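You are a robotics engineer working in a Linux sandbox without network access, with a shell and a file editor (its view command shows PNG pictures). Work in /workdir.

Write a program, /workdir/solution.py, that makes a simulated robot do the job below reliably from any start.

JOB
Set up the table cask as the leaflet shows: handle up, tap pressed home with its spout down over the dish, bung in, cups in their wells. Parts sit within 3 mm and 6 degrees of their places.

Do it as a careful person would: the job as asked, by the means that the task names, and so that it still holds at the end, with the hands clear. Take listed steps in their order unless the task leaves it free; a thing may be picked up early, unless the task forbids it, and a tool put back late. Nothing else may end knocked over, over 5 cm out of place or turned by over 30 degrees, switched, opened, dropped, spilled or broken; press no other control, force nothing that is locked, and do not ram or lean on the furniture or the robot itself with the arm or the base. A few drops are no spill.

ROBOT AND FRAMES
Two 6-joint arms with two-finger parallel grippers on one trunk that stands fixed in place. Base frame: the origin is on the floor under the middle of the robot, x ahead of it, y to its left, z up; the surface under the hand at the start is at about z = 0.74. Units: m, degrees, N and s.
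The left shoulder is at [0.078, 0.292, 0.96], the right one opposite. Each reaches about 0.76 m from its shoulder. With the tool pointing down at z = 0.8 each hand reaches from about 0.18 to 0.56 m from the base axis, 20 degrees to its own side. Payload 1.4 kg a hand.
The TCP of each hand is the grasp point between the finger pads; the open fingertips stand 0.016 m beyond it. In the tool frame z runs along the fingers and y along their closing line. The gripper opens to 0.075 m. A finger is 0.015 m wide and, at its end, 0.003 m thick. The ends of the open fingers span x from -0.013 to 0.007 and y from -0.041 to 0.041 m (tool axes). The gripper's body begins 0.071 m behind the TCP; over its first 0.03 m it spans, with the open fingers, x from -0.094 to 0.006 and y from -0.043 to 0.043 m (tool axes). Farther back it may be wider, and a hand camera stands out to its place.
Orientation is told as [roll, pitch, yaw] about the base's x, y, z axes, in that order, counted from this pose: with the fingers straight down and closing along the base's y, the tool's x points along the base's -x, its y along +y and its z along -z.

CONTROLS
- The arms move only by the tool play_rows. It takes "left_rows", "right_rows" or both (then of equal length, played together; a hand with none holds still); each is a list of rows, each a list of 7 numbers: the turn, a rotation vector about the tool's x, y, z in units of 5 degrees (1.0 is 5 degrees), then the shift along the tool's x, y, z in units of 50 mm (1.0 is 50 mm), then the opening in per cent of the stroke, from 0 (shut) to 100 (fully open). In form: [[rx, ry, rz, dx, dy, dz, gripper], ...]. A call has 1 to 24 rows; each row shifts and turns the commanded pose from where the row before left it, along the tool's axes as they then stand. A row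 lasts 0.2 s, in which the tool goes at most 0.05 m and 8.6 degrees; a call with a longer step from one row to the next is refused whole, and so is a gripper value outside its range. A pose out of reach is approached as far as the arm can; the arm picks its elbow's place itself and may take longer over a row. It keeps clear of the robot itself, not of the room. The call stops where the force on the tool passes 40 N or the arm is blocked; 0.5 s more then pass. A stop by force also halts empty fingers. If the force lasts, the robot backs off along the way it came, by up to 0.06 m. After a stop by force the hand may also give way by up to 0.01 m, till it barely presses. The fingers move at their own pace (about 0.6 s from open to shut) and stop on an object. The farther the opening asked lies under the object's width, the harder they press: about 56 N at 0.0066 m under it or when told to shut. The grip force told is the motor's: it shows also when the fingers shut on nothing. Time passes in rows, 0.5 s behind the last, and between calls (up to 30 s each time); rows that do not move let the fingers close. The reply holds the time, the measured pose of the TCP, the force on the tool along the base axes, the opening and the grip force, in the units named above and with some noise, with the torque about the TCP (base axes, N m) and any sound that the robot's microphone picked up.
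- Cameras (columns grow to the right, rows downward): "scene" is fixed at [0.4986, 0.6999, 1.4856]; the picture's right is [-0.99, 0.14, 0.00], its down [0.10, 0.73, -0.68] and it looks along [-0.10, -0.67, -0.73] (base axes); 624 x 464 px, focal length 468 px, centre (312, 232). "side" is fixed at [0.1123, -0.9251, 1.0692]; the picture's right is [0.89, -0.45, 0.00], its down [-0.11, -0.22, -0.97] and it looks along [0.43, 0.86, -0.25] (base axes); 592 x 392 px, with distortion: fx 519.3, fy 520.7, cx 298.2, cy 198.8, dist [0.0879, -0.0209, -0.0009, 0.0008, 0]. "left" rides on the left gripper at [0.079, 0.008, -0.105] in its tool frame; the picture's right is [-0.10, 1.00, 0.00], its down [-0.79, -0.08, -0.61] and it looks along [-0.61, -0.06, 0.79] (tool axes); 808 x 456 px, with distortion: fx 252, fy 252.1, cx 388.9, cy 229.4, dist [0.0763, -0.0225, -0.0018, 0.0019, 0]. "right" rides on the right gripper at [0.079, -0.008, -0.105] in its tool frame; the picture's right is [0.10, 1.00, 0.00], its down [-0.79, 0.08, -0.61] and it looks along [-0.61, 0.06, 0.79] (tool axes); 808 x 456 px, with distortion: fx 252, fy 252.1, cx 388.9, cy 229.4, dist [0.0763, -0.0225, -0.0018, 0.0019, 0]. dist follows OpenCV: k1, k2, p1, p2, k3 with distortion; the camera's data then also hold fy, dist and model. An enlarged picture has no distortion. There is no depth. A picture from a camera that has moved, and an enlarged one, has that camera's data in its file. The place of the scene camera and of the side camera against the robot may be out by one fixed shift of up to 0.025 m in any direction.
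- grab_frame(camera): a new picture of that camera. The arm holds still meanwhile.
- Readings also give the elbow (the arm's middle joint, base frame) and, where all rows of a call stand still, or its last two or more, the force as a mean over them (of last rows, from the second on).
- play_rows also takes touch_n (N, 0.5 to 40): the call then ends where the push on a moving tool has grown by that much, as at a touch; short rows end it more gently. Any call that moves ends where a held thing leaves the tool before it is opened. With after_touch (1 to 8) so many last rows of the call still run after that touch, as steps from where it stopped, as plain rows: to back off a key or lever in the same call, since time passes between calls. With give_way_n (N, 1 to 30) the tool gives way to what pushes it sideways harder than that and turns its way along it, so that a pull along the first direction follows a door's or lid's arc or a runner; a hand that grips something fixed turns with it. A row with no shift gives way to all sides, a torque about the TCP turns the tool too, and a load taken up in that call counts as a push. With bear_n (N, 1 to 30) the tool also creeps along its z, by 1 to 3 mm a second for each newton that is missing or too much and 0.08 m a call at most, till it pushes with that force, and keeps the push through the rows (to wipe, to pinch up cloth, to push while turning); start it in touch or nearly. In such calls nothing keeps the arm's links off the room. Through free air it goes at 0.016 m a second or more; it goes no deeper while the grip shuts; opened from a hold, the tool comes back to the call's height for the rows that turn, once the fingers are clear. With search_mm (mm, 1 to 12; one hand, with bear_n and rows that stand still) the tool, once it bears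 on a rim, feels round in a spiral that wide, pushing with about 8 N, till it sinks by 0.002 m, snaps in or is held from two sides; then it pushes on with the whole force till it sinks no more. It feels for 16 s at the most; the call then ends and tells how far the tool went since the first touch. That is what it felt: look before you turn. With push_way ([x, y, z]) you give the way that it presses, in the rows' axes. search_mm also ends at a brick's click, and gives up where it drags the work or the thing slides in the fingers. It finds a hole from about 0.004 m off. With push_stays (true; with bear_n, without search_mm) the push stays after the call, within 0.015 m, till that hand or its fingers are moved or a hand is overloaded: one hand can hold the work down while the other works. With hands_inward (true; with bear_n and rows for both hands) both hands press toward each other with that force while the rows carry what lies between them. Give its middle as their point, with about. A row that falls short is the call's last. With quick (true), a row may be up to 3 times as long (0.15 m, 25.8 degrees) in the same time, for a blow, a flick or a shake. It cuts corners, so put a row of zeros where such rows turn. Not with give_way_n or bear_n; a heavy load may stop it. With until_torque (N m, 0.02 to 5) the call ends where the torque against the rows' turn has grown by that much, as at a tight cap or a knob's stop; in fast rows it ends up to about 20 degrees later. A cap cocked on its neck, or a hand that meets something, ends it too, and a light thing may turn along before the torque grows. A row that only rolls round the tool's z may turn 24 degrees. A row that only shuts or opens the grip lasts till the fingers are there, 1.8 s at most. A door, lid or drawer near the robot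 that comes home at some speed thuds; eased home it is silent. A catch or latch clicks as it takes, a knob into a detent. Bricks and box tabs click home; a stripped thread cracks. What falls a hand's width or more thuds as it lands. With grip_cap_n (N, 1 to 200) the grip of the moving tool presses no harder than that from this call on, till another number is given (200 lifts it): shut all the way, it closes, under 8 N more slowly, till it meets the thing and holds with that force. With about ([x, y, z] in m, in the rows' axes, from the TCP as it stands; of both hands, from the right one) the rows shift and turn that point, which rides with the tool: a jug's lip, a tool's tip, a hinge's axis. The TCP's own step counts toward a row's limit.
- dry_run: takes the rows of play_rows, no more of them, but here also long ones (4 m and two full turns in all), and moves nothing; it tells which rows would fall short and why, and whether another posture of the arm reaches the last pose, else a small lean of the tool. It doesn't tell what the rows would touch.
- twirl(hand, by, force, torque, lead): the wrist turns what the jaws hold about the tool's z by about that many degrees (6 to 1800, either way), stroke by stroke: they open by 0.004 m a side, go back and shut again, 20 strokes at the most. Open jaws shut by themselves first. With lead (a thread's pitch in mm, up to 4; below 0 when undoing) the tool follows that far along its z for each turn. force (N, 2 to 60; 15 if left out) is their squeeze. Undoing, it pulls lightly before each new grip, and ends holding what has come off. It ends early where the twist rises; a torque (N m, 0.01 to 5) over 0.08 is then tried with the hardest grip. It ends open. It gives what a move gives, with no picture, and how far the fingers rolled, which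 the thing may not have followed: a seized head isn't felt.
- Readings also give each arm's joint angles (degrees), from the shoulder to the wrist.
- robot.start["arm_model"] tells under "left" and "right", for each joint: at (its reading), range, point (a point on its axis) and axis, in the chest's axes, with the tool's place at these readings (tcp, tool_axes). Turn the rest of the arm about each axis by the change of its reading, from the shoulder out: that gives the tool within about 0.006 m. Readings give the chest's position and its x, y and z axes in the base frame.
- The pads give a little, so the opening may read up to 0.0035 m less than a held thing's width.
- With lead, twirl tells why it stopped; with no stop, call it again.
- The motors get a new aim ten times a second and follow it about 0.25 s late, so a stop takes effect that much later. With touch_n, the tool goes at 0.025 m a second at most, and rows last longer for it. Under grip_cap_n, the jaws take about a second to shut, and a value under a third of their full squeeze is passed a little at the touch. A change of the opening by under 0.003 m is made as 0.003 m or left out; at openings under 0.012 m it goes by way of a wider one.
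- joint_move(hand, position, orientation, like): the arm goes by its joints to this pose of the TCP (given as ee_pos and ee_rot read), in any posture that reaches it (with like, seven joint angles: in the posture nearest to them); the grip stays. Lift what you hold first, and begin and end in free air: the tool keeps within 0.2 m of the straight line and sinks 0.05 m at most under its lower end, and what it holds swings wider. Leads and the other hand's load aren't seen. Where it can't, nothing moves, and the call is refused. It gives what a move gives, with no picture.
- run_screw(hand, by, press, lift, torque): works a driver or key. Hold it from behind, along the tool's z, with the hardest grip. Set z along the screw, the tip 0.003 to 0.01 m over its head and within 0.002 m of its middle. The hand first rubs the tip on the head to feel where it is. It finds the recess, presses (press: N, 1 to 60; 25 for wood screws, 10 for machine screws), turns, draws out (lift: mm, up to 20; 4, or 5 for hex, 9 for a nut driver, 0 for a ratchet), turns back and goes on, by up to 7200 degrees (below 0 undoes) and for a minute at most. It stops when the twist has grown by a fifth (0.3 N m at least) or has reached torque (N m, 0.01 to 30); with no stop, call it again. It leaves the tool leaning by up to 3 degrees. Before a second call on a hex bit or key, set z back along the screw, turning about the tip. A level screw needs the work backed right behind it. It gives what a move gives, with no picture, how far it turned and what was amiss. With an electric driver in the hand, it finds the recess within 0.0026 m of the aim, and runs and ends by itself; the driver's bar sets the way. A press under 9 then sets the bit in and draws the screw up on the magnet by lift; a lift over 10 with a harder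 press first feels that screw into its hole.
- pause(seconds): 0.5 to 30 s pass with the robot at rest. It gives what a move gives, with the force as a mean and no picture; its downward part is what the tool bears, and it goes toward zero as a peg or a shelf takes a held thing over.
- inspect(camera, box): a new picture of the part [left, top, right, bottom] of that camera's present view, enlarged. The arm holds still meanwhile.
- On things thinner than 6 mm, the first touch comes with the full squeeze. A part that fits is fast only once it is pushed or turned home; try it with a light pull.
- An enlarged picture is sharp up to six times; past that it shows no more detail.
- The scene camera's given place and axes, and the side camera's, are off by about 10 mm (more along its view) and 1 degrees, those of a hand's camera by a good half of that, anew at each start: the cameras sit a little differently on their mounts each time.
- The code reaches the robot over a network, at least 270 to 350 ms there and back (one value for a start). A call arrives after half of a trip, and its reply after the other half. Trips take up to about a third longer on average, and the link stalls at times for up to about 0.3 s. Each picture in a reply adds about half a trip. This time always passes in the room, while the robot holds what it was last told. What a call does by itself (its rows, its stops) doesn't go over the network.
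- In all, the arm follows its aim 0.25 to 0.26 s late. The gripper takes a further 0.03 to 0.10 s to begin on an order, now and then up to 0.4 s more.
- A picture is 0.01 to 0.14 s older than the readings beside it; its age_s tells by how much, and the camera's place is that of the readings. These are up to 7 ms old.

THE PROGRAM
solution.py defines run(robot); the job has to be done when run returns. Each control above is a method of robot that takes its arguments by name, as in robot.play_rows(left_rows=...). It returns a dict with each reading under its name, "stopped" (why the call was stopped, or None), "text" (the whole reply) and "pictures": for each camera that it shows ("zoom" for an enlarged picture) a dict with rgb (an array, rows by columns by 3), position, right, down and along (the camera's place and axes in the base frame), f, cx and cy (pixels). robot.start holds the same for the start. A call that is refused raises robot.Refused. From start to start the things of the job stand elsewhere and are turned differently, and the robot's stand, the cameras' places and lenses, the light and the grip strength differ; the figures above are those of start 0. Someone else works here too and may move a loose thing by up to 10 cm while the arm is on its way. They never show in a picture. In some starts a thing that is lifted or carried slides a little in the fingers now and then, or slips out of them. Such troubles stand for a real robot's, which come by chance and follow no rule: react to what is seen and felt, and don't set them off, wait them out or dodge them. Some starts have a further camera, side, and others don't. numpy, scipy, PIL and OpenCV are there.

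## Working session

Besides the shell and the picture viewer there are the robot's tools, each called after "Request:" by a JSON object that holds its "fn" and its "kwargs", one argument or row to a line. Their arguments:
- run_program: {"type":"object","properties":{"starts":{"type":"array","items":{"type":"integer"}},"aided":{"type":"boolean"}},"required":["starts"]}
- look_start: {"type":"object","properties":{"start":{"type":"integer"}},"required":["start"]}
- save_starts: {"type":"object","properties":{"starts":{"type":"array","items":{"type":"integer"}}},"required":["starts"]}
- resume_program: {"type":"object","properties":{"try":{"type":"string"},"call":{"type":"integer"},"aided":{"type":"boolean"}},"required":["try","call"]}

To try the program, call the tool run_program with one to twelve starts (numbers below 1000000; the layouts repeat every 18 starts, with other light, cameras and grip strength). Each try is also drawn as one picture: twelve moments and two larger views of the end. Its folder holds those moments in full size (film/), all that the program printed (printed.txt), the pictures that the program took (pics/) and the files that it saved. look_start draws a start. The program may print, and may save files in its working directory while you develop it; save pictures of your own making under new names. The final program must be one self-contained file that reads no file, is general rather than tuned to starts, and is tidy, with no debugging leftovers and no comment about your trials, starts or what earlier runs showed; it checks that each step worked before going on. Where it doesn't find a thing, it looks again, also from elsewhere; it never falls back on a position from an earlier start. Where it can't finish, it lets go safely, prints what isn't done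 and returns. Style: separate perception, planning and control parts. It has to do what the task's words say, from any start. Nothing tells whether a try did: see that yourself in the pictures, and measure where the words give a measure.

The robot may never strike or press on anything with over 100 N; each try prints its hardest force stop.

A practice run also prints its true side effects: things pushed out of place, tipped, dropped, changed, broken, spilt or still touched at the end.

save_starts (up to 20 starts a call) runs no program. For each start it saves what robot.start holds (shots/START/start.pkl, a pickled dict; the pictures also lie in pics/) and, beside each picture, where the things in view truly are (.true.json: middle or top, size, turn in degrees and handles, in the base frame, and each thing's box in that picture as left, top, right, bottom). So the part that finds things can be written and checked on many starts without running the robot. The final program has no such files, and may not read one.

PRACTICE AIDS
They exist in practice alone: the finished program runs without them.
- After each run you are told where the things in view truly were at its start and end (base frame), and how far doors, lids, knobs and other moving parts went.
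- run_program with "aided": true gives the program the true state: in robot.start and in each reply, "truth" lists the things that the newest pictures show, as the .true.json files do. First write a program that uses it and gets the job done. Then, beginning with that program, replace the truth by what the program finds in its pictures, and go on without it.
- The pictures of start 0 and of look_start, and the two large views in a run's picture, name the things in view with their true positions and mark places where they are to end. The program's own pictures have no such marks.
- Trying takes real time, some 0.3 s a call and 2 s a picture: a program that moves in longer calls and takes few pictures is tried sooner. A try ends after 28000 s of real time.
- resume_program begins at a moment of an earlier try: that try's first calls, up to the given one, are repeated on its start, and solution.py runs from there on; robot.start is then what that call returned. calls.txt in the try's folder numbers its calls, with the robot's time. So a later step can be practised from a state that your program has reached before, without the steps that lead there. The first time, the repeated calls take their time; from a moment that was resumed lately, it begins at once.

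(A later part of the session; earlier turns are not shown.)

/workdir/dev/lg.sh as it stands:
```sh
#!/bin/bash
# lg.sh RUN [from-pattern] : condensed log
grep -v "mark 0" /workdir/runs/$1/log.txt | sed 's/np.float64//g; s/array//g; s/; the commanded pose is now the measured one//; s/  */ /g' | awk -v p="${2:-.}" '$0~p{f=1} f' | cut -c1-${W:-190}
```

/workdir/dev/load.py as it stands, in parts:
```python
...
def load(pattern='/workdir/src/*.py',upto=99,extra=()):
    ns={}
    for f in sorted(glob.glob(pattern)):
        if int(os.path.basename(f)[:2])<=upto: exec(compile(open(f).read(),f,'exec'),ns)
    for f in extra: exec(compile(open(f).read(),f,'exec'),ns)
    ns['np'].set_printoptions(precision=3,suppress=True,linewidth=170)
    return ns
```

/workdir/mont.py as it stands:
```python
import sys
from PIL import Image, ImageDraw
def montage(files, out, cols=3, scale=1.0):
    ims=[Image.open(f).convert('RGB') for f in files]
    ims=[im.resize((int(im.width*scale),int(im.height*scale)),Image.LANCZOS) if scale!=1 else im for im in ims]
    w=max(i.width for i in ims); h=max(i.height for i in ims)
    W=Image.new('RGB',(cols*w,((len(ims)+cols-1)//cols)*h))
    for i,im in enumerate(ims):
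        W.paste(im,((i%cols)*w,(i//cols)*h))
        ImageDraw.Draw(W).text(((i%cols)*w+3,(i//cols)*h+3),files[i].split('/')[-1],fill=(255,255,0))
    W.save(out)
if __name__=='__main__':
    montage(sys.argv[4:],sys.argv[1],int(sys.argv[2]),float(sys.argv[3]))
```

```bash
cd /workdir && python mont.py /tmp/a.png 3 0.8 runs/025_start8/v0810_right.jpg runs/025_start8/v0810_scene.jpg runs/025_start8/v0810_side.jpg runs/025_start8/v0870_right.jpg runs/025_start8/v0870_scene.jpg runs/025_start8/v0870_side.jpg && python mont.py /tmp/b.png 3 0.7 runs/025_start20/v0812_right.jpg runs/025_start20/v0812_scene.jpg runs/025_start20/v0812_side.jpg runs/025_start20/v0826_right.jpg runs/025_start20/v0826_scene.jpg runs/025_start20/v0826_side.jpg
```

```text
(no output)
```

View /tmp/a.png

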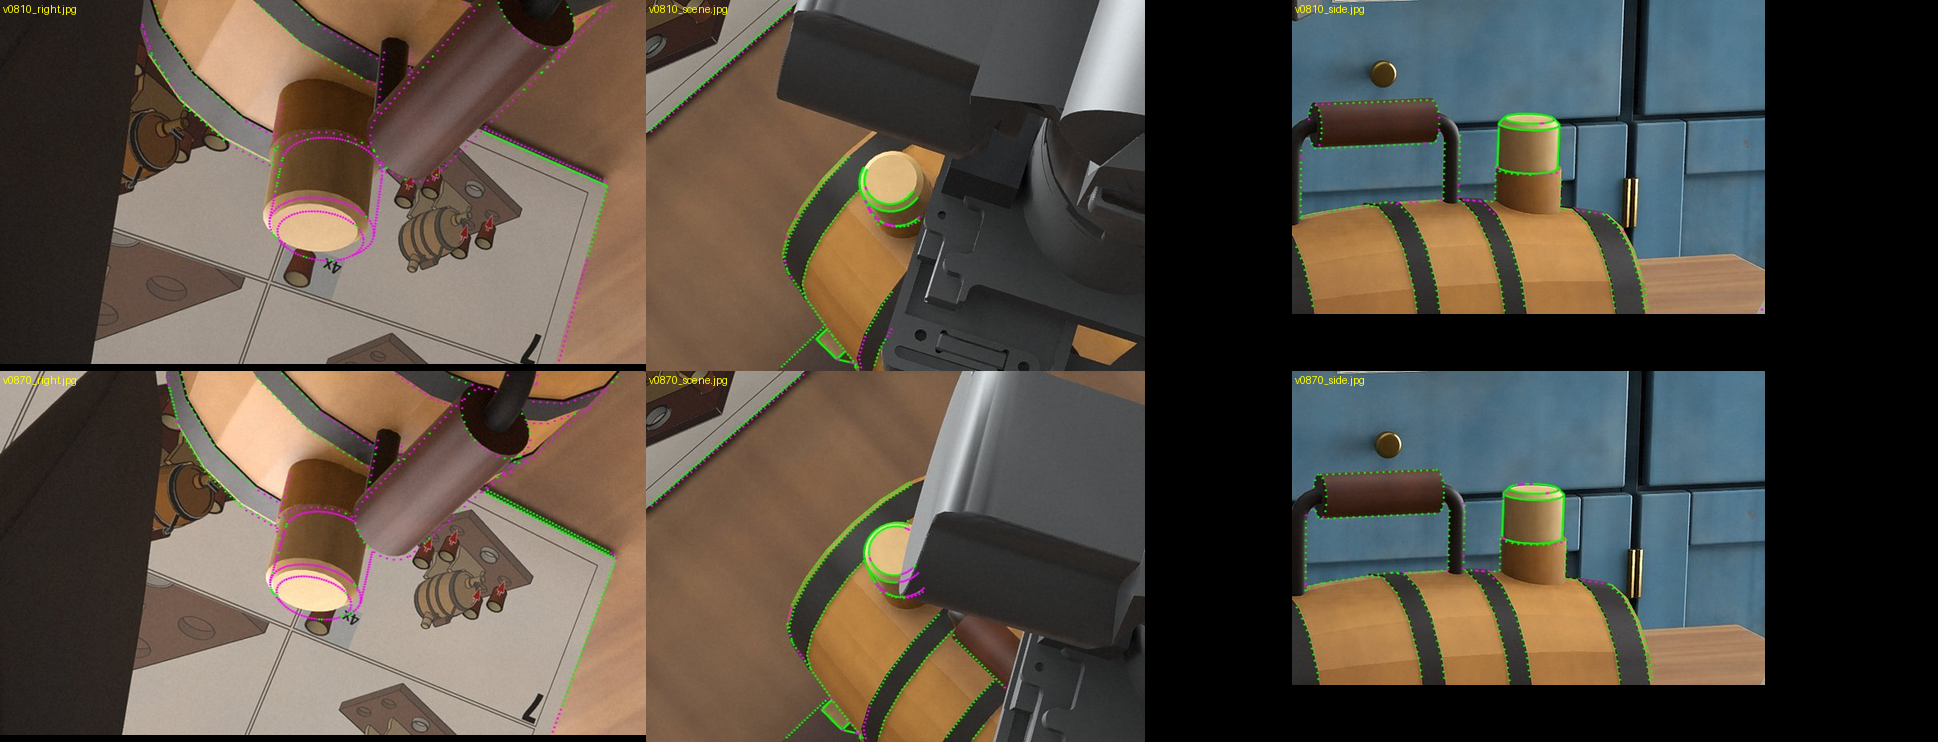

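View /tmp/b.png

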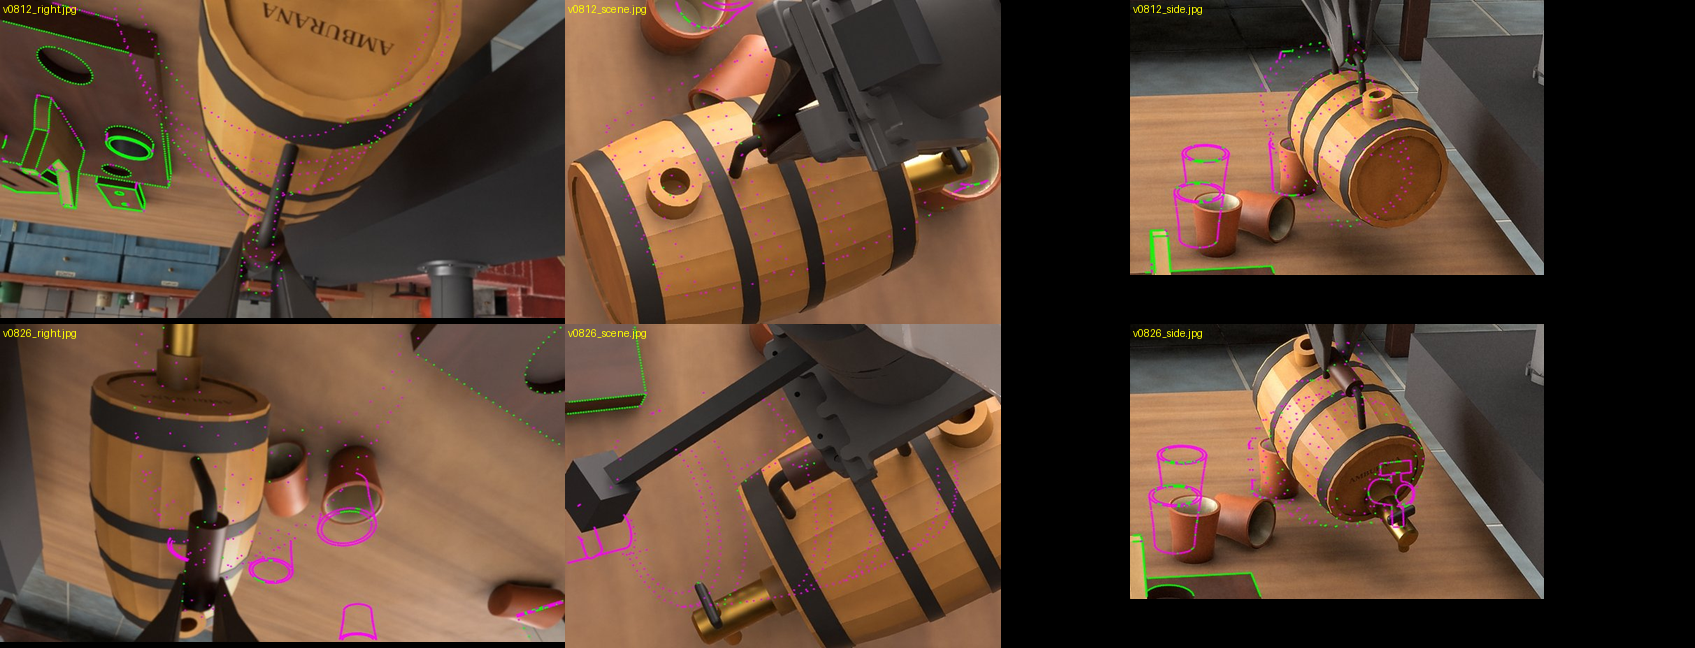

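```bash
cd /workdir && W=170 dev/lg.sh 025_start11 "FILL cask" | grep -v identify | head -40; echo ======; W=170 dev/lg.sh 025_start14 "FILL cask" | grep -v identify | head -40
```

```text
 235 470 FILL cask [0.441 0.078 0.864]
 235 470 plan ('right', 'T', (51.8), 24, ([ 7., -18., 155.]), ([-0.7, -0.2, -0.7])) 40s
 255 547 track cask main 0.96 ['scene', 'side', 'right'] [ 0.7 -1.2 -1.7 -0.2 -0.1 -6.5]
 255 547 picked 22.0 [ 2.2 1.2 -1.8 4.4 0.5 -4.5]
 255 547 plan ('right', 'T', (35.7), 24, ([ 7., -17., 158.]), ([-0.7, -0.3, -0.7])) 1s
 259 560 track cask main 0 ['side', 'right'] [0. 0. 0. 0. 0. 0.]
 261 560 track cask main 0 ['side', 'right'] [0. 0. 0. 0. 0. 0.]
 261 560 TROUBLE the cask is not where it was @ ['put_down', 'check_grip', 'see']
 263 560 track cask main 0.93 ['side', 'right'] [-51.8 -25.1 7.1 -9.6 21. -0.3]
 263 560 FILL cask [0.441 0.079 0.864]
 263 560 plan ('right', 'T', (35.6), 24, ([ 4., -19., 161.]), ([-0.3, -0.1, -0.9])) 49s
 275 610 put down cask table [-0.9 -0.7 0. -0.1 0.1 -0.2]
 275 610 plan ('left', '', (29.2), 24, ([ 5., -11., 151.]), ([-0.5, -0.9, -0.2])) 1s
 293 650 track cask main 0.95 ['scene', 'side', 'left'] [ 3.2 0.3 -1. 0.2 -0.1 -7.6]
 293 650 picked 22.0 [-0.4 -1.4 0.7 -7.4 -0. -1.1]
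 293 650 plan ('left', '', (4.0), 24, ([ 4., -11., 151.]), ([-0.4, -0.9, -0.2])) 1s
 295 662 lag left [-0.4 -0.8 -0.9 -4.6 6.1 -2.2] path [[-65, 55, 77, -30, -18, -4], [-25, 26, 96, 13, 0, -49], [-12, 17, 99, 34, 8, -69], [0, 22, 108, 30, 12, -81]] t: 66
 298 667 lag left [-0.1 -0.7 -0.9 -4.6 5.7 -2.2] path [[0, 21, 107, 25, 18, -84], [0, 22, 108, 30, 12, -81]] t: 667.3
 301 673 lag left [ 0. -0.8 -0.9 -4.6 5.3 -2.2] path [[0, 21, 107, 25, 18, -84], [0, 22, 108, 30, 12, -81]] t: 673.0
 303 676 TROUBLE the arm does not follow @ ['run', 'approach', 'travel']
 307 678 track cask main 0 ['scene', 'side', 'left'] [ 0. -0. 0. 0. 0. 0.]
 310 678 track cask main 0.95 ['scene', 'side', 'left'] [-30.5 -67.4 8.7 -26.1 11.8 -0.3]
 310 678 FILL cask [0.441 0.079 0.864]
 310 678 plan ('left', '', (3.4), 24, ([ 3., -13., 157.]), ([-0.3, -0.7, -0.6])) 1s
 314 688 track cask main 0.97 ['scene', 'side', 'left'] [ -9.8 -35. -0.1 -13.5 3.8 0.1]
 316 688 track saddle main 0.68 ['scene', 'side'] [-2.2 3.8 3.2 13.6 -3.2 0.2]
 316 688 TROUBLE the cask has slid in the fingers @ ['run', 'approach', 'check_grip']
 320 695 FILL saddle [0.445 0.107 0.764]
 320 695 TROUBLE no room for the cask @ ['attempt', 'fill', 'empty_hands']
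 324 728 FILL saddle [0.445 0.107 0.764]
 324 728 TROUBLE no room for the cask @ ['attempt', 'fill', 'empty_hands']
 328 762 FILL saddle [0.445 0.107 0.764]
 328 762 TROUBLE no room for the cask @ ['attempt', 'fill', 'empty_hands']
 332 795 FILL cup [0.561 0.207 0.753]
 332 795 TROUBLE no room for the cask @ ['attempt', 'fill', 'empty_hands']
 336 828 FILL cup [0.561 0.207 0.753]
 336 828 TROUBLE no room for the cask @ ['attempt', 'fill', 'empty_hands']
 340 861 FILL cup [0.561 0.207 0.753]
 340 861 TROUBLE no room for the cask @ ['attempt', 'fill', 'empty_hands']
 344 895 FILL cup [0.561 0.207 0.753]
======
 234 482 FILL cask [0.487 0.165 0.864]
 234 482 plan ('right', 'T', (23.3), 24, ([ -4., -13., 157.]), ([ 0.4, -0.6, -0.7])) 15s
 251 530 track cask main 0.94 ['scene', 'side', 'right'] [-1.1 -0. -1.4 0.2 -0. 6.8]
 251 530 picked 22.0 [-0.5 0.8 -1.5 5.2 -0.2 5.4]
 251 530 plan ('right', '', (4.3), 24, ([ -4., -12., 158.]), ([ 0.3, -0.7, -0.7])) 1s
 255 540 track cask main 0 ['scene', 'side', 'right'] [ 0. 0. -0. 0. 0. 0.]
 258 540 track cask main 0 ['scene', 'side', 'right'] [0. 0. 0. 0. 0. 0.]
 258 540 TROUBLE the cask is not where it was @ ['approach', 'check_grip', 'see']
 261 540 track cask main 0 ['scene', 'side', 'right'] [0. 0. 0. 0. 0. 0.]
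 268 591 SOUND heard: thud, thud
 268 591 put down cask table [ 2.7 -3.2 5.5 -0.9 -0.6 0.2]
 435 1112 FILL cask [0.487 0.165 0.864]
 602 1621 TROUBLE no cask in sight @ ['attempt', 'fill']
 602 1621 FILL cask [0.487 0.165 0.864]
 773 2145 TROUBLE no cask in sight @ ['attempt', 'fill']
 773 2145 FILL cask [0.487 0.165 0.864]
 943 2681 TROUBLE no cask in sight @ ['attempt', 'fill']
 943 2681 FILL cask [0.487 0.165 0.864]
1112 3237 TROUBLE no cask in sight @ ['attempt', 'fill']
1112 3237 FILL cup [0.597 0.143 0.753]
1112 3237 plan ('left', '', (4.1), 43, ([ 5., -3., 48.]), ([-0.5, 0.3, -0.8])) 1s
1118 3251 track cup main 0 ['scene', 'side', 'left'] [0. 0. 0. 0. 0. 0.]
1121 3251 track cup main 0 ['scene', 'side', 'left'] [ 0. 0. -0. 0. 0. 0.]
1121 3251 missed? opening 58.9 [ 1.5 -0.6 -51.1 0.2 0.4 0.2]
1121 3251 TROUBLE the cup is not where it was @ ['pick', 'grasp', 'see']
1296 3791 FILL cup [0.597 0.143 0.753]
1296 3791 plan ('left', '', (4.0), 43, ([-4., -4., 48.]), ([ 0.4, 0.4, -0.8])) 1s
1315 3829 track saddle main 0 ['scene', 'side'] [ 0. -0. 0. 0. 0. 0.]
1315 3829 TROUBLE the saddle is not where it was @ ['fill', 'pick', 'see']
1437 4219 FILL saddle [0.495 0.138 0.764]
1449 4252 put down cup table [-0.4 2.4 0. 0. -0. -0. ]
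1449 4252 plan ('left', 'A', (17.9), 54, ([ 5., 9., 17.]), ([-0.5, -0.9, 0. ])) 6s
1463 4282 picked 53.2 [ 0.8 -0.5 -0.1 -0.1 0.1 0.1]
1463 4282 plan ('left', 'A', (13.2), 55, ([ 6., 8., 17.]), ([-0.5, -0.9, 0. ])) 0s
1468 4292 put down saddle air [ 3.1 0.8 -3.5 -0.1 0. 0.3]
1468 4292 plan ('right', '', (5.1), 12, ([-31., 0., 41.]), ([ 0.8, -0. , -0.6])) 1s
1491 4350 picked 11.4 [-1.3 -0.3 0.1 0. 0.2 -0. ]
1491 4350 plan ('right', '', (1.9), 13, ([-30., -0., 42.]), ([ 0.8, -0. , -0.6])) 0s
1507 4401 line_up J2 7 rocks 0.44 seen 2.98
1511 4408 line_up J2 1 rocks 0.23 seen 0.31
```

```bash
cd /workdir && W=150 dev/lg.sh 025_start21 "survey" | grep -v identify | head -75
```

```text
 50 61 survey missing [] off: brass tap 9
 54 61 TOW plinth [-0.9 0.7 0. 0. 0. 11.9] right 0.0135
 87 152 towed plinth [-0.9 0.7 11.9] got [14.2 3.7 8.1]
 87 152 FILL saddle [ 0.633 -0.055 0.763]
 87 152 plan ('left', '', (10.8), 12, ([-46., 0., 57.]), ([ 0.9, 0. , -0.5])) 1s
 106 202 picked 11.0 [ 0.2 0.1 -0.9 -0. 0.1 0.2]
 106 202 plan ('left', '', (7.1), 13, ([-47., 0., 57.]), ([ 0.9, 0. , -0.5])) 0s
 111 212 track saddle main 0.94 ['scene', 'side', 'left'] [-5.4 0.1 -3.6 0.2 4.7 0.1]
 111 212 TROUBLE the saddle has slid in the fingers @ ['run', 'approach', 'check_grip']
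 115 216 FILL saddle [ 0.632 -0.055 0.763]
 115 216 plan ('left', '', (4.6), 13, ([-47., 0., 57.]), ([ 0.9, -0. , -0.4])) 0s
 132 271 line_up J2 9 rocks 0.42 seen 1.42
 137 284 line_up J2 2 rocks 0.31 seen 0.45
 146 299 pushed [-0.1 -0.5 0.4 0. 0.2 0.2] 
 151 306 => 0.5 mm 0.2 deg [-0. -0.5 0.2 -0.1 -0. 0.2]
 151 306 FILL saddle [ 0.55 -0.071 0.764]
 151 306 plan ('left', '', (9.5), 12, ([36., 0., 57.]), ([ 0.9, 0. , -0.5])) 0s
 165 327 picked 11.0 [-0.2 0.2 -0.8 0.2 -0.1 0. ]
 165 327 plan ('left', '', (3.0), 13, ([35., 0., 58.]), ([ 0.9, -0. , -0.5])) 0s
 169 334 track saddle main 0.95 ['scene', 'side', 'left'] [ 2.7 0.2 -3. -0.1 -3.5 0.1]
 169 334 TROUBLE the saddle has slid in the fingers @ ['run', 'approach', 'check_grip']
 173 339 FILL saddle [ 0.55 -0.072 0.764]
 173 339 plan ('left', '', (3.3), 13, ([36., -0., 59.]), ([ 0.9, -0. , -0.5])) 0s
 182 352 line_up J2 1 rocks 0.44 seen 0.80
 186 359 line_up J2 1 rocks 0.39 seen 0.34
 194 372 pushed [-0.3 -0.6 0.3 0.1 0.1 0.1] 
 199 381 => 0.6 mm 0.2 deg [-0.3 -0.6 0.2 -0.1 0.1 0.1]
 199 381 FILL dish [ 0.485 -0.085 0.753]
 199 381 plan ('right', '', (5.6), 48, ([ 3., -3., 27.]), ([-0.2, 0.2, -1. ])) 1s
 218 432 picked 46.4 [-1.2 0.2 -0.5 0.4 -0.9 -0.3]
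 218 432 plan ('right', '', (3.2), 48, ([ 2., -2., 28.]), ([-0.2, 0.2, -0.9])) 0s
 228 453 line_up J2 2 rocks 0.75 seen 1.64
 232 460 line_up J2 1 rocks 0.40 seen 0.31
 238 470 pushed [ 0.7 -1. 0.5 0.2 -0.2 -0. ] 
 243 478 => 1.1 mm 0.3 deg [ 0.1 -1.1 0.2 0.3 0. -30.1]
 243 478 FILL cask [ 0.66 -0.048 0.863]
 243 478 plan ('right', 'T', (22.0), 16, ([-1., 78., 95.]), ([ 0.1, 0.3, -1. ])) 7s
 258 520 picked 15.6 [ 0.6 0.6 1.3 -0.6 1.4 -3.3]
 258 520 plan ('right', 'T', (16.4), 18, ([-2., 78., 93.]), ([ 0.1, 0.3, -1. ])) 2s
 271 556 track cask main 0 ['scene', 'right'] [ 0. -0. 0. 0. 0. 0.]
 273 556 track cask main 0 ['scene', 'right'] [-0. 0. 0. 0. 0. 0.]
 273 556 TROUBLE the cask is not where it was @ ['fill', 'put_down', 'see']
 283 573 find_handle [ 0.1 0.2 0.1 -0. 0. 0.1]
 283 573 FILL cask [ 0.66 -0.048 0.863]
 283 573 plan ('right', 'T', (17.6), 16, ([ 0., 78., 85.]), ([-0. , 0.3, -1. ])) 20s
 299 626 track cask main 0.96 ['scene', 'right'] [-1.2 9.5 -8.3 6.7 0.1 -0.6]
 299 626 picked 15.6 [-1.1 0.6 2.9 -0.1 6.5 -0.6]
 299 626 plan ('right', '', (4.1), 18, ([-1., 80., 82.]), ([-0. , 0.2, -1. ])) 3s
 317 688 line_up J2 10 rocks 1.94 seen 2.90
 323 706 line_up J2 3 rocks 0.73 seen 1.43
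 332 739 line_up J2 6 rocks 0.51 seen 0.85
 339 751 pushed [-0.4 -0.5 1.9 -0.5 0.1 -0.1] 
 341 759 lag right [ 0.1 -1. -0.7 -5.4 0.3 -0. ] path [[30, 43, 117, -87, 18, -4], [31, 37, 118, -81, 18, -4], [31, 35, 118, -80, 18, -4], [31, 34, 11
 343 759 => 1.8 mm 0.3 deg [-0.3 -0.5 1.9 -0.3 0.1 -0. ]
 343 759 FILL tap [ 0.509 -0.08 0.844]
 343 759 plan ('left', 'A', (33.6), 18, ([8., 1., 8.]), ([-0.9, -0.2, 0.5])) 21s
 345 781 lag right [-0.1 1.4 -4.8 -4. 0.7 -0.3] path [[31, 33, 118, -83, 19, -4], [-26, 3, 102, 12, 10, -1], [-45, -7, 94, 48, 7, 1], [-75, -15, 100, 
 348 787 lag right [ 0. 0.6 -1.5 -5.7 0.3 0.2] path [[-75, -14, 95, 72, 1, -1], [-75, -15, 100, 80, 0, 0]] t: 786.6
 351 792 lag right [ 0.3 0.6 -1.3 -5.9 0.3 0.3] path [[-75, -14, 98, 70, 1, 0], [-75, -15, 100, 80, 0, 0]] t: 792.4
 353 796 TROUBLE the arm does not follow @ ['pick', 'park', 'travel']
 353 796 FILL tap [ 0.509 -0.08 0.844]
 353 796 plan ('left', 'T', (35.2), 4, ([18., 22., 28.]), ([-1. , -0.3, -0. ])) 30s
 354 809 lag right [ 0.7 0.7 -1.3 -5.9 0.3 0.4] path [[-75, -14, 99, 70, 0, 0], [-75, -15, 100, 80, 0, 0]] t: 808.8
 357 814 lag right [ 1. 0.6 -1.4 -6. 0.3 0.3] path [[-74, -14, 99, 70, 0, 0], [-75, -15, 100, 80, 0, 0]] t: 814.5
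 360 820 lag right [ 0.7 0.5 -1.3 -5.9 0.3 0.3] path [[-74, -14, 99, 70, 0, 0], [-75, -15, 100, 80, 0, 0]] t: 820.1
 362 824 TROUBLE the arm does not follow @ ['pick', 'park', 'travel']
 362 824 FILL tap [ 0.509 -0.08 0.844]
 362 824 plan ('left', 'T', (36.2), 4, ([19., 21., 28.]), ([-1. , -0.2, -0. ])) 14s
 363 836 lag right [ 0.8 0.6 -1.4 -5.8 0.3 0.5] path [[-74, -14, 99, 70, 1, 0], [-75, -15, 100, 80, 0, 0]] t: 835.9
 366 842 lag right [ 0.8 0.7 -1.4 -5.8 0.3 0.3] path [[-74, -14, 99, 70, 0, 0], [-75, -15, 100, 80, 0, 0]] t: 841.5
 369 847 lag right [ 0.7 0.6 -1.4 -5.9 0.2 0.5] path [[-74, -14, 99, 70, 0, 0], [-75, -15, 100, 80, 0, 0]] t: 847.3
 371 851 TROUBLE the arm does not follow @ ['pick', 'park', 'travel']
 371 851 FILL tap [ 0.509 -0.08 0.844]
 371 851 plan ('left', 'T', (35.4), 4, ([18., 22., 28.]), ([-1. , -0.3, -0. ])) 13s
 372 862 lag right [ 0.9 0.4 -1.3 -5.8 0.4 0.2] path [[-74, -14, 99, 70, 0, 0], [-75, -15, 100, 80, 0, 0]] t: 861.9
```

```bash
cd /workdir && cat > /tmp/d.py <<'E'
import pickle,glob,numpy as np,sys
np.set_printoptions(precision=2,suppress=True,linewidth=170)
for r in sorted(glob.glob('runs/025_start*')):
    mx=np.zeros((2,6)); fr=[np.full((2,6),9.),np.zeros((2,6))]
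    for f in sorted(glob.glob(r+'/w*.pkl')):
        d=pickle.load(open(f,'rb'))
        dr=np.degrees([a[0] for a in d['arms']]); mx=np.where(abs(dr)>abs(mx),dr,mx)
        f_=np.degrees([a[1] for a in d['arms']]); fr=[np.minimum(fr[0],f_),np.maximum(fr[1],f_)]
    print(r[-7:],mx[0],mx[1],'fr',fr[0].min(0),fr[1].max(0))
E
python /tmp/d.py; W=150 dev/lg.sh 025_start7 "FILL saddle" | grep -v identify | head -50
```

```text
start10 [-0.33  0.67  1.32  1.41 -0.51  0.25] [ 0.    0.28  0.5   0.24 -0.14  0.11] fr [0.27 0.5  0.61 0.33 0.55 0.38] [0.46 1.17 1.1  0.92 0.7  0.55]
start11 [ 0.1   0.2   0.33  0.32  0.13 -0.07] [ 0.11  0.2   0.41 -0.08 -0.26  0.05] fr [0.35 0.5  0.7  0.5  0.55 0.47] [0.5  0.81 0.99 0.9  0.55 0.55]
start13 [ 0.27 -0.63  1.69 -0.78 -0.17 -0.29] [ 0.32  0.61 -0.62  1.05  0.43  0.23] fr [0.31 0.5  0.7  0.09 0.33 0.29] [0.53 1.   1.17 0.99 0.63 0.74]
start14 [-0.33  0.27  0.3   0.28  0.05 -0.17] [-0.42  1.02 -0.58  0.41  0.33 -0.58] fr [0.19 0.42 0.47 0.37 0.51 0.36] [0.38 0.83 1.05 0.87 0.65 0.55]
start16 [-0.37  0.83  0.9   1.33  0.36 -0.3 ] [-0.15  0.65  0.3   1.25 -0.12 -0.13] fr [0.23 0.48 0.64 0.32 0.47 0.36] [0.51 0.72 1.2  1.14 0.7  0.56]
start20 [ 0.22 -0.8   1.21  0.72  0.96  0.66] [-0.31  0.6   0.71  1.79 -0.64  0.2 ] fr [0.17 0.5  0.51 0.35 0.52 0.36] [0.55 0.98 1.06 1.08 1.15 0.76]
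start21 [ 0.19  0.23  0.43  0.26 -0.14  0.18] [-0.51 -0.81  1.47  5.66 -0.49 -0.3 ] fr [0.3  0.48 0.42 0.33 0.55 0.49] [0.37 0.89 0.93 0.9  0.65 0.55]
start22 [ 1.15  0.74 -1.15 -0.81  1.27  0.97] [-0.21  0.63  0.28  1.81 -0.32 -0.16] fr [0.27 0.25 0.62 0.41 0.4  0.45] [0.49 0.85 1.19 1.17 0.77 0.78]
_start6 [-0.2   0.95  0.92  1.45  0.42  0.21] [ 0.08  0.2   0.54  0.14  0.15 -0.21] fr [0.3  0.28 0.68 0.37 0.39 0.31] [0.4  0.8  1.36 1.1  0.65 0.55]
_start7 [ 0.13  0.32  0.46 -0.33 -0.14 -0.27] [ 0.27 -0.5   0.48  0.56 -0.42 -0.57] fr [0.2  0.5  0.66 0.37 0.53 0.4 ] [0.36 0.88 1.04 0.91 0.61 0.55]
_start8 [ 0.19  0.28  0.43 -0.31 -0.11  0.17] [-0.2   0.57  1.06  1.13 -0.28 -0.25] fr [0.23 0.46 0.35 0.3  0.4  0.3 ] [0.4  0.93 1.07 1.39 0.77 0.57]
_start9 [ 0.14  0.62  0.6   1.5   0.26 -0.22] [-0.18  0.69  0.36  1.25 -0.29 -0.16] fr [0.27 0.45 0.63 0.29 0.43 0.35] [0.44 0.8  1.04 1.03 0.63 0.72]
 136 267 FILL saddle [0.465 0.024 0.764]
 136 267 plan ('left', '', (4.5), 12, ([-5., -0., 34.]), ([ 0.6, 0. , -0.8])) 0s
 151 293 picked 11.0 [-0.8 -0.6 1. -0.3 -0.2 0.3]
 151 293 plan ('left', '', (1.6), 13, ([-4., -1., 34.]), ([ 0.6, 0. , -0.8])) 0s
 165 336 line_up J2 6 rocks 0.60 seen 1.30
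 169 343 line_up J2 1 rocks 0.51 seen 0.48
 175 354 pushed [-0. 0.3 0.5 0.1 -0.1 -0.2] 
 180 362 => 0.3 mm 0.1 deg [ 0. -0.3 0.2 -0. -0. 179.9]
 180 362 FILL saddle [0.481 0.106 0.764]
 180 362 plan ('left', '', (7.8), 12, ([36., 0., 57.]), ([ 0.9, -0. , -0.5])) 0s
 196 390 picked 11.0 [ 0.7 -0.4 1.1 -0. 0.1 0.4]
 196 390 plan ('left', '', (1.7), 13, ([37., -0., 56.]), ([ 0.9, 0. , -0.5])) 0s
 208 421 line_up J2 3 rocks 0.28 seen 0.37
 214 432 pushed [ 0.1 -0.6 0.3 0.1 -0. -0.2] 
 219 440 => 0.6 mm 0.2 deg [ -0.1 0.6 0.3 0. -0. 179.8]
 219 440 FILL dish [0.494 0.171 0.753]
 219 440 plan ('left', '', (4.3), 48, ([ 0., -0., 28.]), ([ 0., -0., -1.])) 2s
 234 466 picked 45.7 [ 2. -0. 1.2 -0. 0.7 0.1]
 234 466 plan ('left', '', (3.4), 48, ([ 2., -2., 27.]), ([ 0., -0., -1.])) 0s
 246 497 line_up J2 4 rocks 0.35 seen 0.42
 251 508 pushed [-0.2 -0.4 1.1 0.1 0.2 -0.3] 
 256 514 => 0.9 mm 0.1 deg [ 0.7 -0.5 0.2 0. -0.1 119.7]
 256 514 FILL cask [ 0.46 -0.004 0.864]
 256 514 plan ('right', 'T', (52.6), 24, ([ 0., -27., 158.]), ([-0. , 0.6, -0.8])) 69s
 273 579 picked 23.5 [ 0.4 -0. 0.4 0.4 -0.1 0.3]
 273 579 plan ('right', 'T', (35.4), 26, ([ 0., -27., 157.]), ([ 0. , 0.6, -0.8])) 1s
 286 604 put down cask table [ 1.9 -0.5 -0.2 0.1 0.1 0.2]
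 286 604 plan ('left', '', (29.2), 24, ([ -0., -10., 152.]), ([-0. , -1. , -0.3])) 3s
 305 655 picked 23.5 [-0.4 -0.2 -0.7 -0.2 0.1 0.1]
 305 655 plan ('left', '', (4.0), 26, ([ -0., -9., 153.]), ([ 0. , -1. , -0.3])) 1s
 307 666 lag left [-0.3 -0.7 -0.9 2.2 4.8 0.9] path [[-55, 15, 132, -34, 30, 10], [-22, 27, 91, 44, 21, -59], [-9, 34, 81, 70, 18, -88], [-8, 40, 78, 
 310 672 lag left [ 0.1 -0.6 -0.4 1.8 4.6 1. ] path [[-8, 39, 77, 67, 23, -86], [-8, 40, 78, 64, 18, -87]] t: 671.6
 316 677 track cask main 0 ['scene', 'side', 'left'] [0. 0. 0. 0. 0. 0.]
 319 677 track cask main 0 ['scene', 'side', 'left'] [0. 0. 0. 0. 0. 0.]
 319 677 TROUBLE the cask is not where it was @ ['approach', 'check_grip', 'see']
 322 677 track cask main 0 ['scene', 'side', 'left'] [0. 0. 0. 0. 0. 0.]
 324 719 lag left [ 0.1 0.9 -0.2 3.9 1.1 -0.3] path [[-8, 40, 78, 65, 20, -87], [-13, 30, 84, 61, 17, -79], [-40, 20, 89, 33, -1, -52], [-72, 29, 109,
 327 724 lag left [ 0. 0.8 0.1 3.3 0.8 -0.3] path [[-72, 30, 109, -22, -26, -11], [-72, 29, 109, -27, -27, -11]] t: 724.1
 330 730 STOPPED play_rows row 6 (left hand): the arm was blocked
 331 731 TROUBLE stopped in row 6 (left hand): the arm was blocked @ ['travel', 'follow', 'play']
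 335 733 track cask main 0 ['scene', 'side', 'left'] [0. 0. 0. 0. 0. 0.]
 338 733 track cask main 0 ['scene', 'side', 'left'] [0. 0. 0. 0. 0. 0.]
 339 766 lag left [-0.2 0.8 0.1 3.6 -0. -0.2] path [[-72, 30, 109, -21, -26, -11], [-67, 29, 111, -29, -19, -7]] t: 766.2
 342 772 STOPPED play_rows row 6 (left hand): the arm was blocked
 343 773 TROUBLE stopped in row 6 (left hand): the arm was blocked @ ['travel', 'follow', 'play']
 347 775 track cask main 0 ['scene', 'side', 'left'] [0. 0. 0. 0. 0. 0.]
 350 775 track cask main 0 ['scene', 'side', 'left'] [0. 0. 0. 0. 0. 0.]
 356 821 put down cask table [ 4.5 0.3 3.7 -0.2 -0.4 0.4]
 369 838 find_handle [ 0.2 0.3 0.3 0. -0. 16. ]
 369 838 FILL cask [ 0.46 -0.004 0.864]
```

```bash
cd /workdir && W=150 dev/lg.sh 025_start10 "FILL bung" | grep -v "identify\|line_up" | head -64; cat src/66_tow.py
```

```text
 473 1036 FILL bung [0.549 0.012 0.915]
 473 1036 plan ('left', '', (4.2), 22, ([-5., -5., 29.]), ([ 0.5, 0.5, -0.7])) 1s
 490 1091 track bung main 0.86 ['scene', 'left'] [ 4.1 -3.5 0.4 -1.1 -0.7 -0.1]
 490 1091 picked 20.5 [-0.7 -0.2 -0.7 -0.7 -0.4 1.4]
 490 1091 plan ('left', '', (2.2), 22, ([-5., -5., 30.]), ([ 0.5, 0.5, -0.7])) 1s
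 515 1172 pushed [-0.2 -0.4 -0.3 -0.1 0.2 0.1] 
 518 1180 pushed [-0.6 -0.5 -0.1 0. 0.2 0.3] 
 522 1186 => 0.4 mm 0.2 deg [ 0.3 -0.2 0.1 0.2 0. 60.3]
 522 1186 FILL cup [0.632 0.069 0.752]
 522 1186 plan ('left', '', (10.6), 43, ([-2., 7., 51.]), ([ 0.2, -0.7, -0.7])) 3s
 534 1209 picked 41.4 [ 0.2 0. -0.4 0.7 -0. 0.8]
 534 1209 plan ('left', '', (6.6), 43, ([-2., 8., 51.]), ([ 0.2, -0.7, -0.7])) 1s
 540 1226 track cup main 0.6 ['scene', 'side', 'left'] [-6.5 17.9 20.2 0. -3.8 -0. ]
 540 1226 TROUBLE the cup has slid in the fingers @ ['run', 'approach', 'check_grip']
 543 1231 track cup main 0 ['scene', 'left'] [0. 0. 0. 0. 0. 0.]
 545 1231 track cup main 0 ['scene', 'left'] [0. 0. 0. 0. 0. 0.]
 549 1269 lag left [-0.9 -1.4 -0.3 4.7 -3.4 -0.1] path [[2, 35, 125, 47, -35, 46], [2, 40, 126, 42, -36, 46], [2, 41, 126, 40, -36, 46], [2, 43, 126, 
 552 1276 put down cup table [ 0.5 -4.5 18.3 -3.9 -1.8 -2.6]
 560 1276 FILL cup [0.632 0.069 0.752]
 560 1276 plan ('left', '', (14.7), 43, ([ 6., -6., 49.]), ([-0.6, 0.6, -0.6])) 3s
 577 1321 picked 42.6 [ 0.8 -0.2 -1.3 0.1 0. 0. ]
 577 1321 plan ('left', '', (12.0), 45, ([ 8., -7., 50.]), ([-0.6, 0.6, -0.6])) 0s
 579 1336 STOPPED play_rows row 17 (left hand): the force on the tool passed its limit at 40 N (the readings are from 
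 580 1337 TROUBLE stopped in row 17 (left hand): the force on the tool passed its limit at 40 N (the readings are from after the stop) @ ['travel', 'f
 583 1339 FILL cup [0.632 0.069 0.752]
 583 1339 plan ('left', '', (9.3), 45, ([ 7., -7., 49.]), ([-0.6, 0.6, -0.6])) 1s
 584 1342 STOPPED play_rows row 6 (left hand): the force on the tool passed its limit at 40 N (the readings are from a
 585 1344 TROUBLE stopped in row 6 (left hand): the force on the tool passed its limit at 40 N (the readings are from after the stop) @ ['travel', 'fo
 588 1345 FILL cup [0.632 0.069 0.752]
 588 1345 plan ('left', '', (8.8), 45, ([ 7., -7., 49.]), ([-0.6, 0.6, -0.6])) 0s
 589 1349 STOPPED play_rows row 6 (left hand): the force on the tool passed its limit at 40 N (the readings are from a
 590 1350 TROUBLE stopped in row 6 (left hand): the force on the tool passed its limit at 40 N (the readings are from after the stop) @ ['travel', 'fo
 594 1352 FILL cup [0.632 0.069 0.752]
 594 1352 plan ('left', '', (8.3), 45, ([ 7., -7., 48.]), ([-0.6, 0.6, -0.5])) 1s
 595 1356 STOPPED play_rows row 6 (left hand): the force on the tool passed its limit at 40 N (the readings are from a
 596 1358 TROUBLE stopped in row 6 (left hand): the force on the tool passed its limit at 40 N (the readings are from after the stop) @ ['travel', 'fo
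 600 1360 FILL cup [0.632 0.069 0.752]
 600 1360 plan ('left', '', (8.1), 45, ([ 7., -7., 48.]), ([-0.6, 0.6, -0.5])) 1s
 601 1364 STOPPED play_rows row 6 (left hand): the force on the tool passed its limit at 40 N (the readings are from a
 602 1365 TROUBLE stopped in row 6 (left hand): the force on the tool passed its limit at 40 N (the readings are from after the stop) @ ['travel', 'fo
 606 1367 FILL cup [0.632 0.069 0.752]
 606 1367 plan ('left', '', (7.9), 45, ([ 7., -7., 48.]), ([-0.6, 0.6, -0.5])) 1s
 607 1372 STOPPED play_rows row 6 (left hand): the force on the tool passed its limit at 40 N (the readings are from a
 608 1373 TROUBLE stopped in row 6 (left hand): the force on the tool passed its limit at 40 N (the readings are from after the stop) @ ['travel', 'fo
 612 1375 FILL cup [0.632 0.069 0.752]
 612 1375 plan ('left', '', (7.7), 45, ([ 7., -7., 48.]), ([-0.6, 0.6, -0.5])) 1s
 613 1380 STOPPED play_rows row 8 (left hand): the force on the tool passed its limit at 40 N (the readings are from a
 614 1380 TROUBLE stopped in row 8 (left hand): the force on the tool passed its limit at 40 N (the readings are from after the stop) @ ['travel', 'fo
 618 1382 FILL cup [0.632 0.069 0.752]
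 618 1382 plan ('left', '', (7.6), 45, ([ 7., -7., 48.]), ([-0.6, 0.6, -0.5])) 0s
 619 1387 STOPPED play_rows row 6 (left hand): the force on the tool passed its limit at 40 N (the readings are from a
 620 1388 TROUBLE stopped in row 6 (left hand): the force on the tool passed its limit at 40 N (the readings are from after the stop) @ ['travel', 'fo
 624 1390 FILL cup [0.632 0.069 0.752]
 624 1390 plan ('left', '', (7.5), 45, ([ 7., -7., 48.]), ([-0.6, 0.6, -0.5])) 1s
 625 1394 STOPPED play_rows row 7 (left hand): the force on the tool passed its limit at 40 N (the readings are from a
 626 1396 TROUBLE stopped in row 7 (left hand): the force on the tool passed its limit at 40 N (the readings are from after the stop) @ ['travel', 'fo
 630 1397 FILL cup [0.632 0.069 0.752]
 630 1397 plan ('left', '', (7.3), 45, ([ 7., -7., 48.]), ([-0.6, 0.6, -0.5])) 0s
 631 1402 STOPPED play_rows row 7 (left hand): the force on the tool passed its limit at 40 N (the readings are from a
 632 1403 TROUBLE stopped in row 7 (left hand): the force on the tool passed its limit at 40 N (the readings are from after the stop) @ ['travel', 'fo
 635 1405 FILL cup [0.632 0.069 0.752]
 635 1405 plan ('left', '', (7.3), 45, ([ 7., -7., 48.]), ([-0.6, 0.6, -0.5])) 0s
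 636 1408 STOPPED play_rows row 6 (left hand): the force on the tool passed its limit at 40 N (the readings are from a
 637 1409 TROUBLE stopped in row 6 (left hand): the force on the tool passed its limit at 40 N (the readings are from after the stop) @ ['travel', 'fo


class Towing:
    """Plans a short slide of the rack or the plinth where the arms can't work well at its place."""

    EASY = 3.5
    SHIFTS = [(0, 0)] + [(length, angle) for length in (19, 38) for angle in (90, 135, 180, 225, 270)]
    TURNS = (0, -12, 12, -18, 18, -23, 23)

    def __init__(self, world, planner):
        self.world, self.planner = world, planner

    def rack_tasks(self):
        """For each saddle in the rack, the nearer one first, a function that rates taking it out."""
        saddles = sorted(self.world.riders(self.world.one(RACK)), key=lambda saddle: saddle.T[0, 3])

        def rate(k):
            for saddle in saddles[:k]:
                saddle.known = False
            return self.planner.pick_cost(saddles[k])
        return [functools.partial(rate, k) for k in range(len(saddles))]

    def plinth_tasks(self, seats, empty):
        """For each empty seat, a function that rates filling it once those before it are filled."""
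        spare = [thing for thing in self.world.things if not any(seat.holds(thing) for seat in seats)]
        things = [spare.pop([thing.kind for thing in spare].index(seat.kind)) for seat in empty]

        def rate(k):
            for thing, seat in zip(things[:k], empty):
                thing.mount(seat.base, seat.place, 1, 1)
            grasps = grasps_of(empty[k].kind)
            return self.planner.seat_stop(things[k], empty[k], grasps).least(grasps) - 8 * (empty[k].kind is TAP)
        return [functools.partial(rate, k) for k in range(len(empty))]

    def strain(self, base, T, task):
        """How much harder than easy a task is with the base at the pose T."""
        with self.world.imagined():
            base.put(T, 1, 1)
            return np.clip(task() - self.EASY, 0, 100)

    def crowding(self, base, T):
        """The cost of what the base meets on its way to T; only the empty block may be nudged."""
        move = pose_twist(inverse(base.T) @ T)
        poses = np.array([base.T @ twist_pose(share * move) for share in (0, 0.35, 0.7, 1)])
        cost = 0
        for other in self.world.known():
            if not other.goes_with(base):
                gaps = body_gap(other.kind.solids, other.T)(poses, surface_points(base.kind.mesh, 8 * MM))
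                lack = min(gaps[0] - 1 * MM, 8 * MM) - gaps.min()
                if lack > 0:
                    cost += 3 + lack / (4 * MM) if other.kind is BLOCK and lack < 18 * MM else np.inf
        return cost

    def carry(self, base, T):
        """The cheapest (handle, Move) that slides the base to the pose T."""
        best = None
        for handle in [base] if base.kind is PLINTH else self.world.riders(base):
            grasps = clear_of(tow_grasps(handle.kind), handle, self.world.riders(handle))
            slide = T @ inverse(base.T)
            for limb in self.world.limbs:
                take = Stations(self.planner.space(limb, [handle]), handle.kind, handle.T, grasps, lift=0)
                with self.world.imagined():
                    base.put(T, 1, 1)
                    leave = Stations(self.planner.space(limb, [handle]), handle.kind, handle.T, grasps, lift=0)
                same = norm((slide @ take.tools - leave.tools).reshape(-1, 16)) < 1e-3
                costs = np.where(same, take.costs + leave.costs + grasps.costs, np.inf)
                if costs.min() < (best[1].cost if best else np.inf):
                    chain = [Stop(handle.T, {}, {limb: take}), Stop(None, {limb: leave}, {})]
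                    best = handle, Move(limb, grasps, costs.argmin(), chain, costs.min())
        return best

    def plan(self, base, home, tasks):
        """The (handle, Move) that best eases the tasks and keeps the base near home, or None."""
        strains = [self.strain(base, base.T, task) for task in tasks]
        tasks = [tasks[k] for k in np.argsort(strains)[::-1]]
        options = [(3 + length / 25 + (turn_ / 16) ** 2,
                    shift(about_z(angle) * length * MM) @ home @ spin(Z, turn_ * DEG))
                   for length, angle in self.SHIFTS for turn_ in self.TURNS]
        least, best = sum(strains), None
        for cost, T in sorted(options, key=lambda option: option[0]):
            if cost < least:
                cost += self.crowding(base, T)
            for task in tasks:
                if cost < least:
                    cost += self.strain(base, T, task)
            tow = self.carry(base, T) if cost < least else None
            if tow and cost + 0.2 * tow[1].cost < least:
                least, best = cost + 0.2 * tow[1].cost, tow
        return best
```

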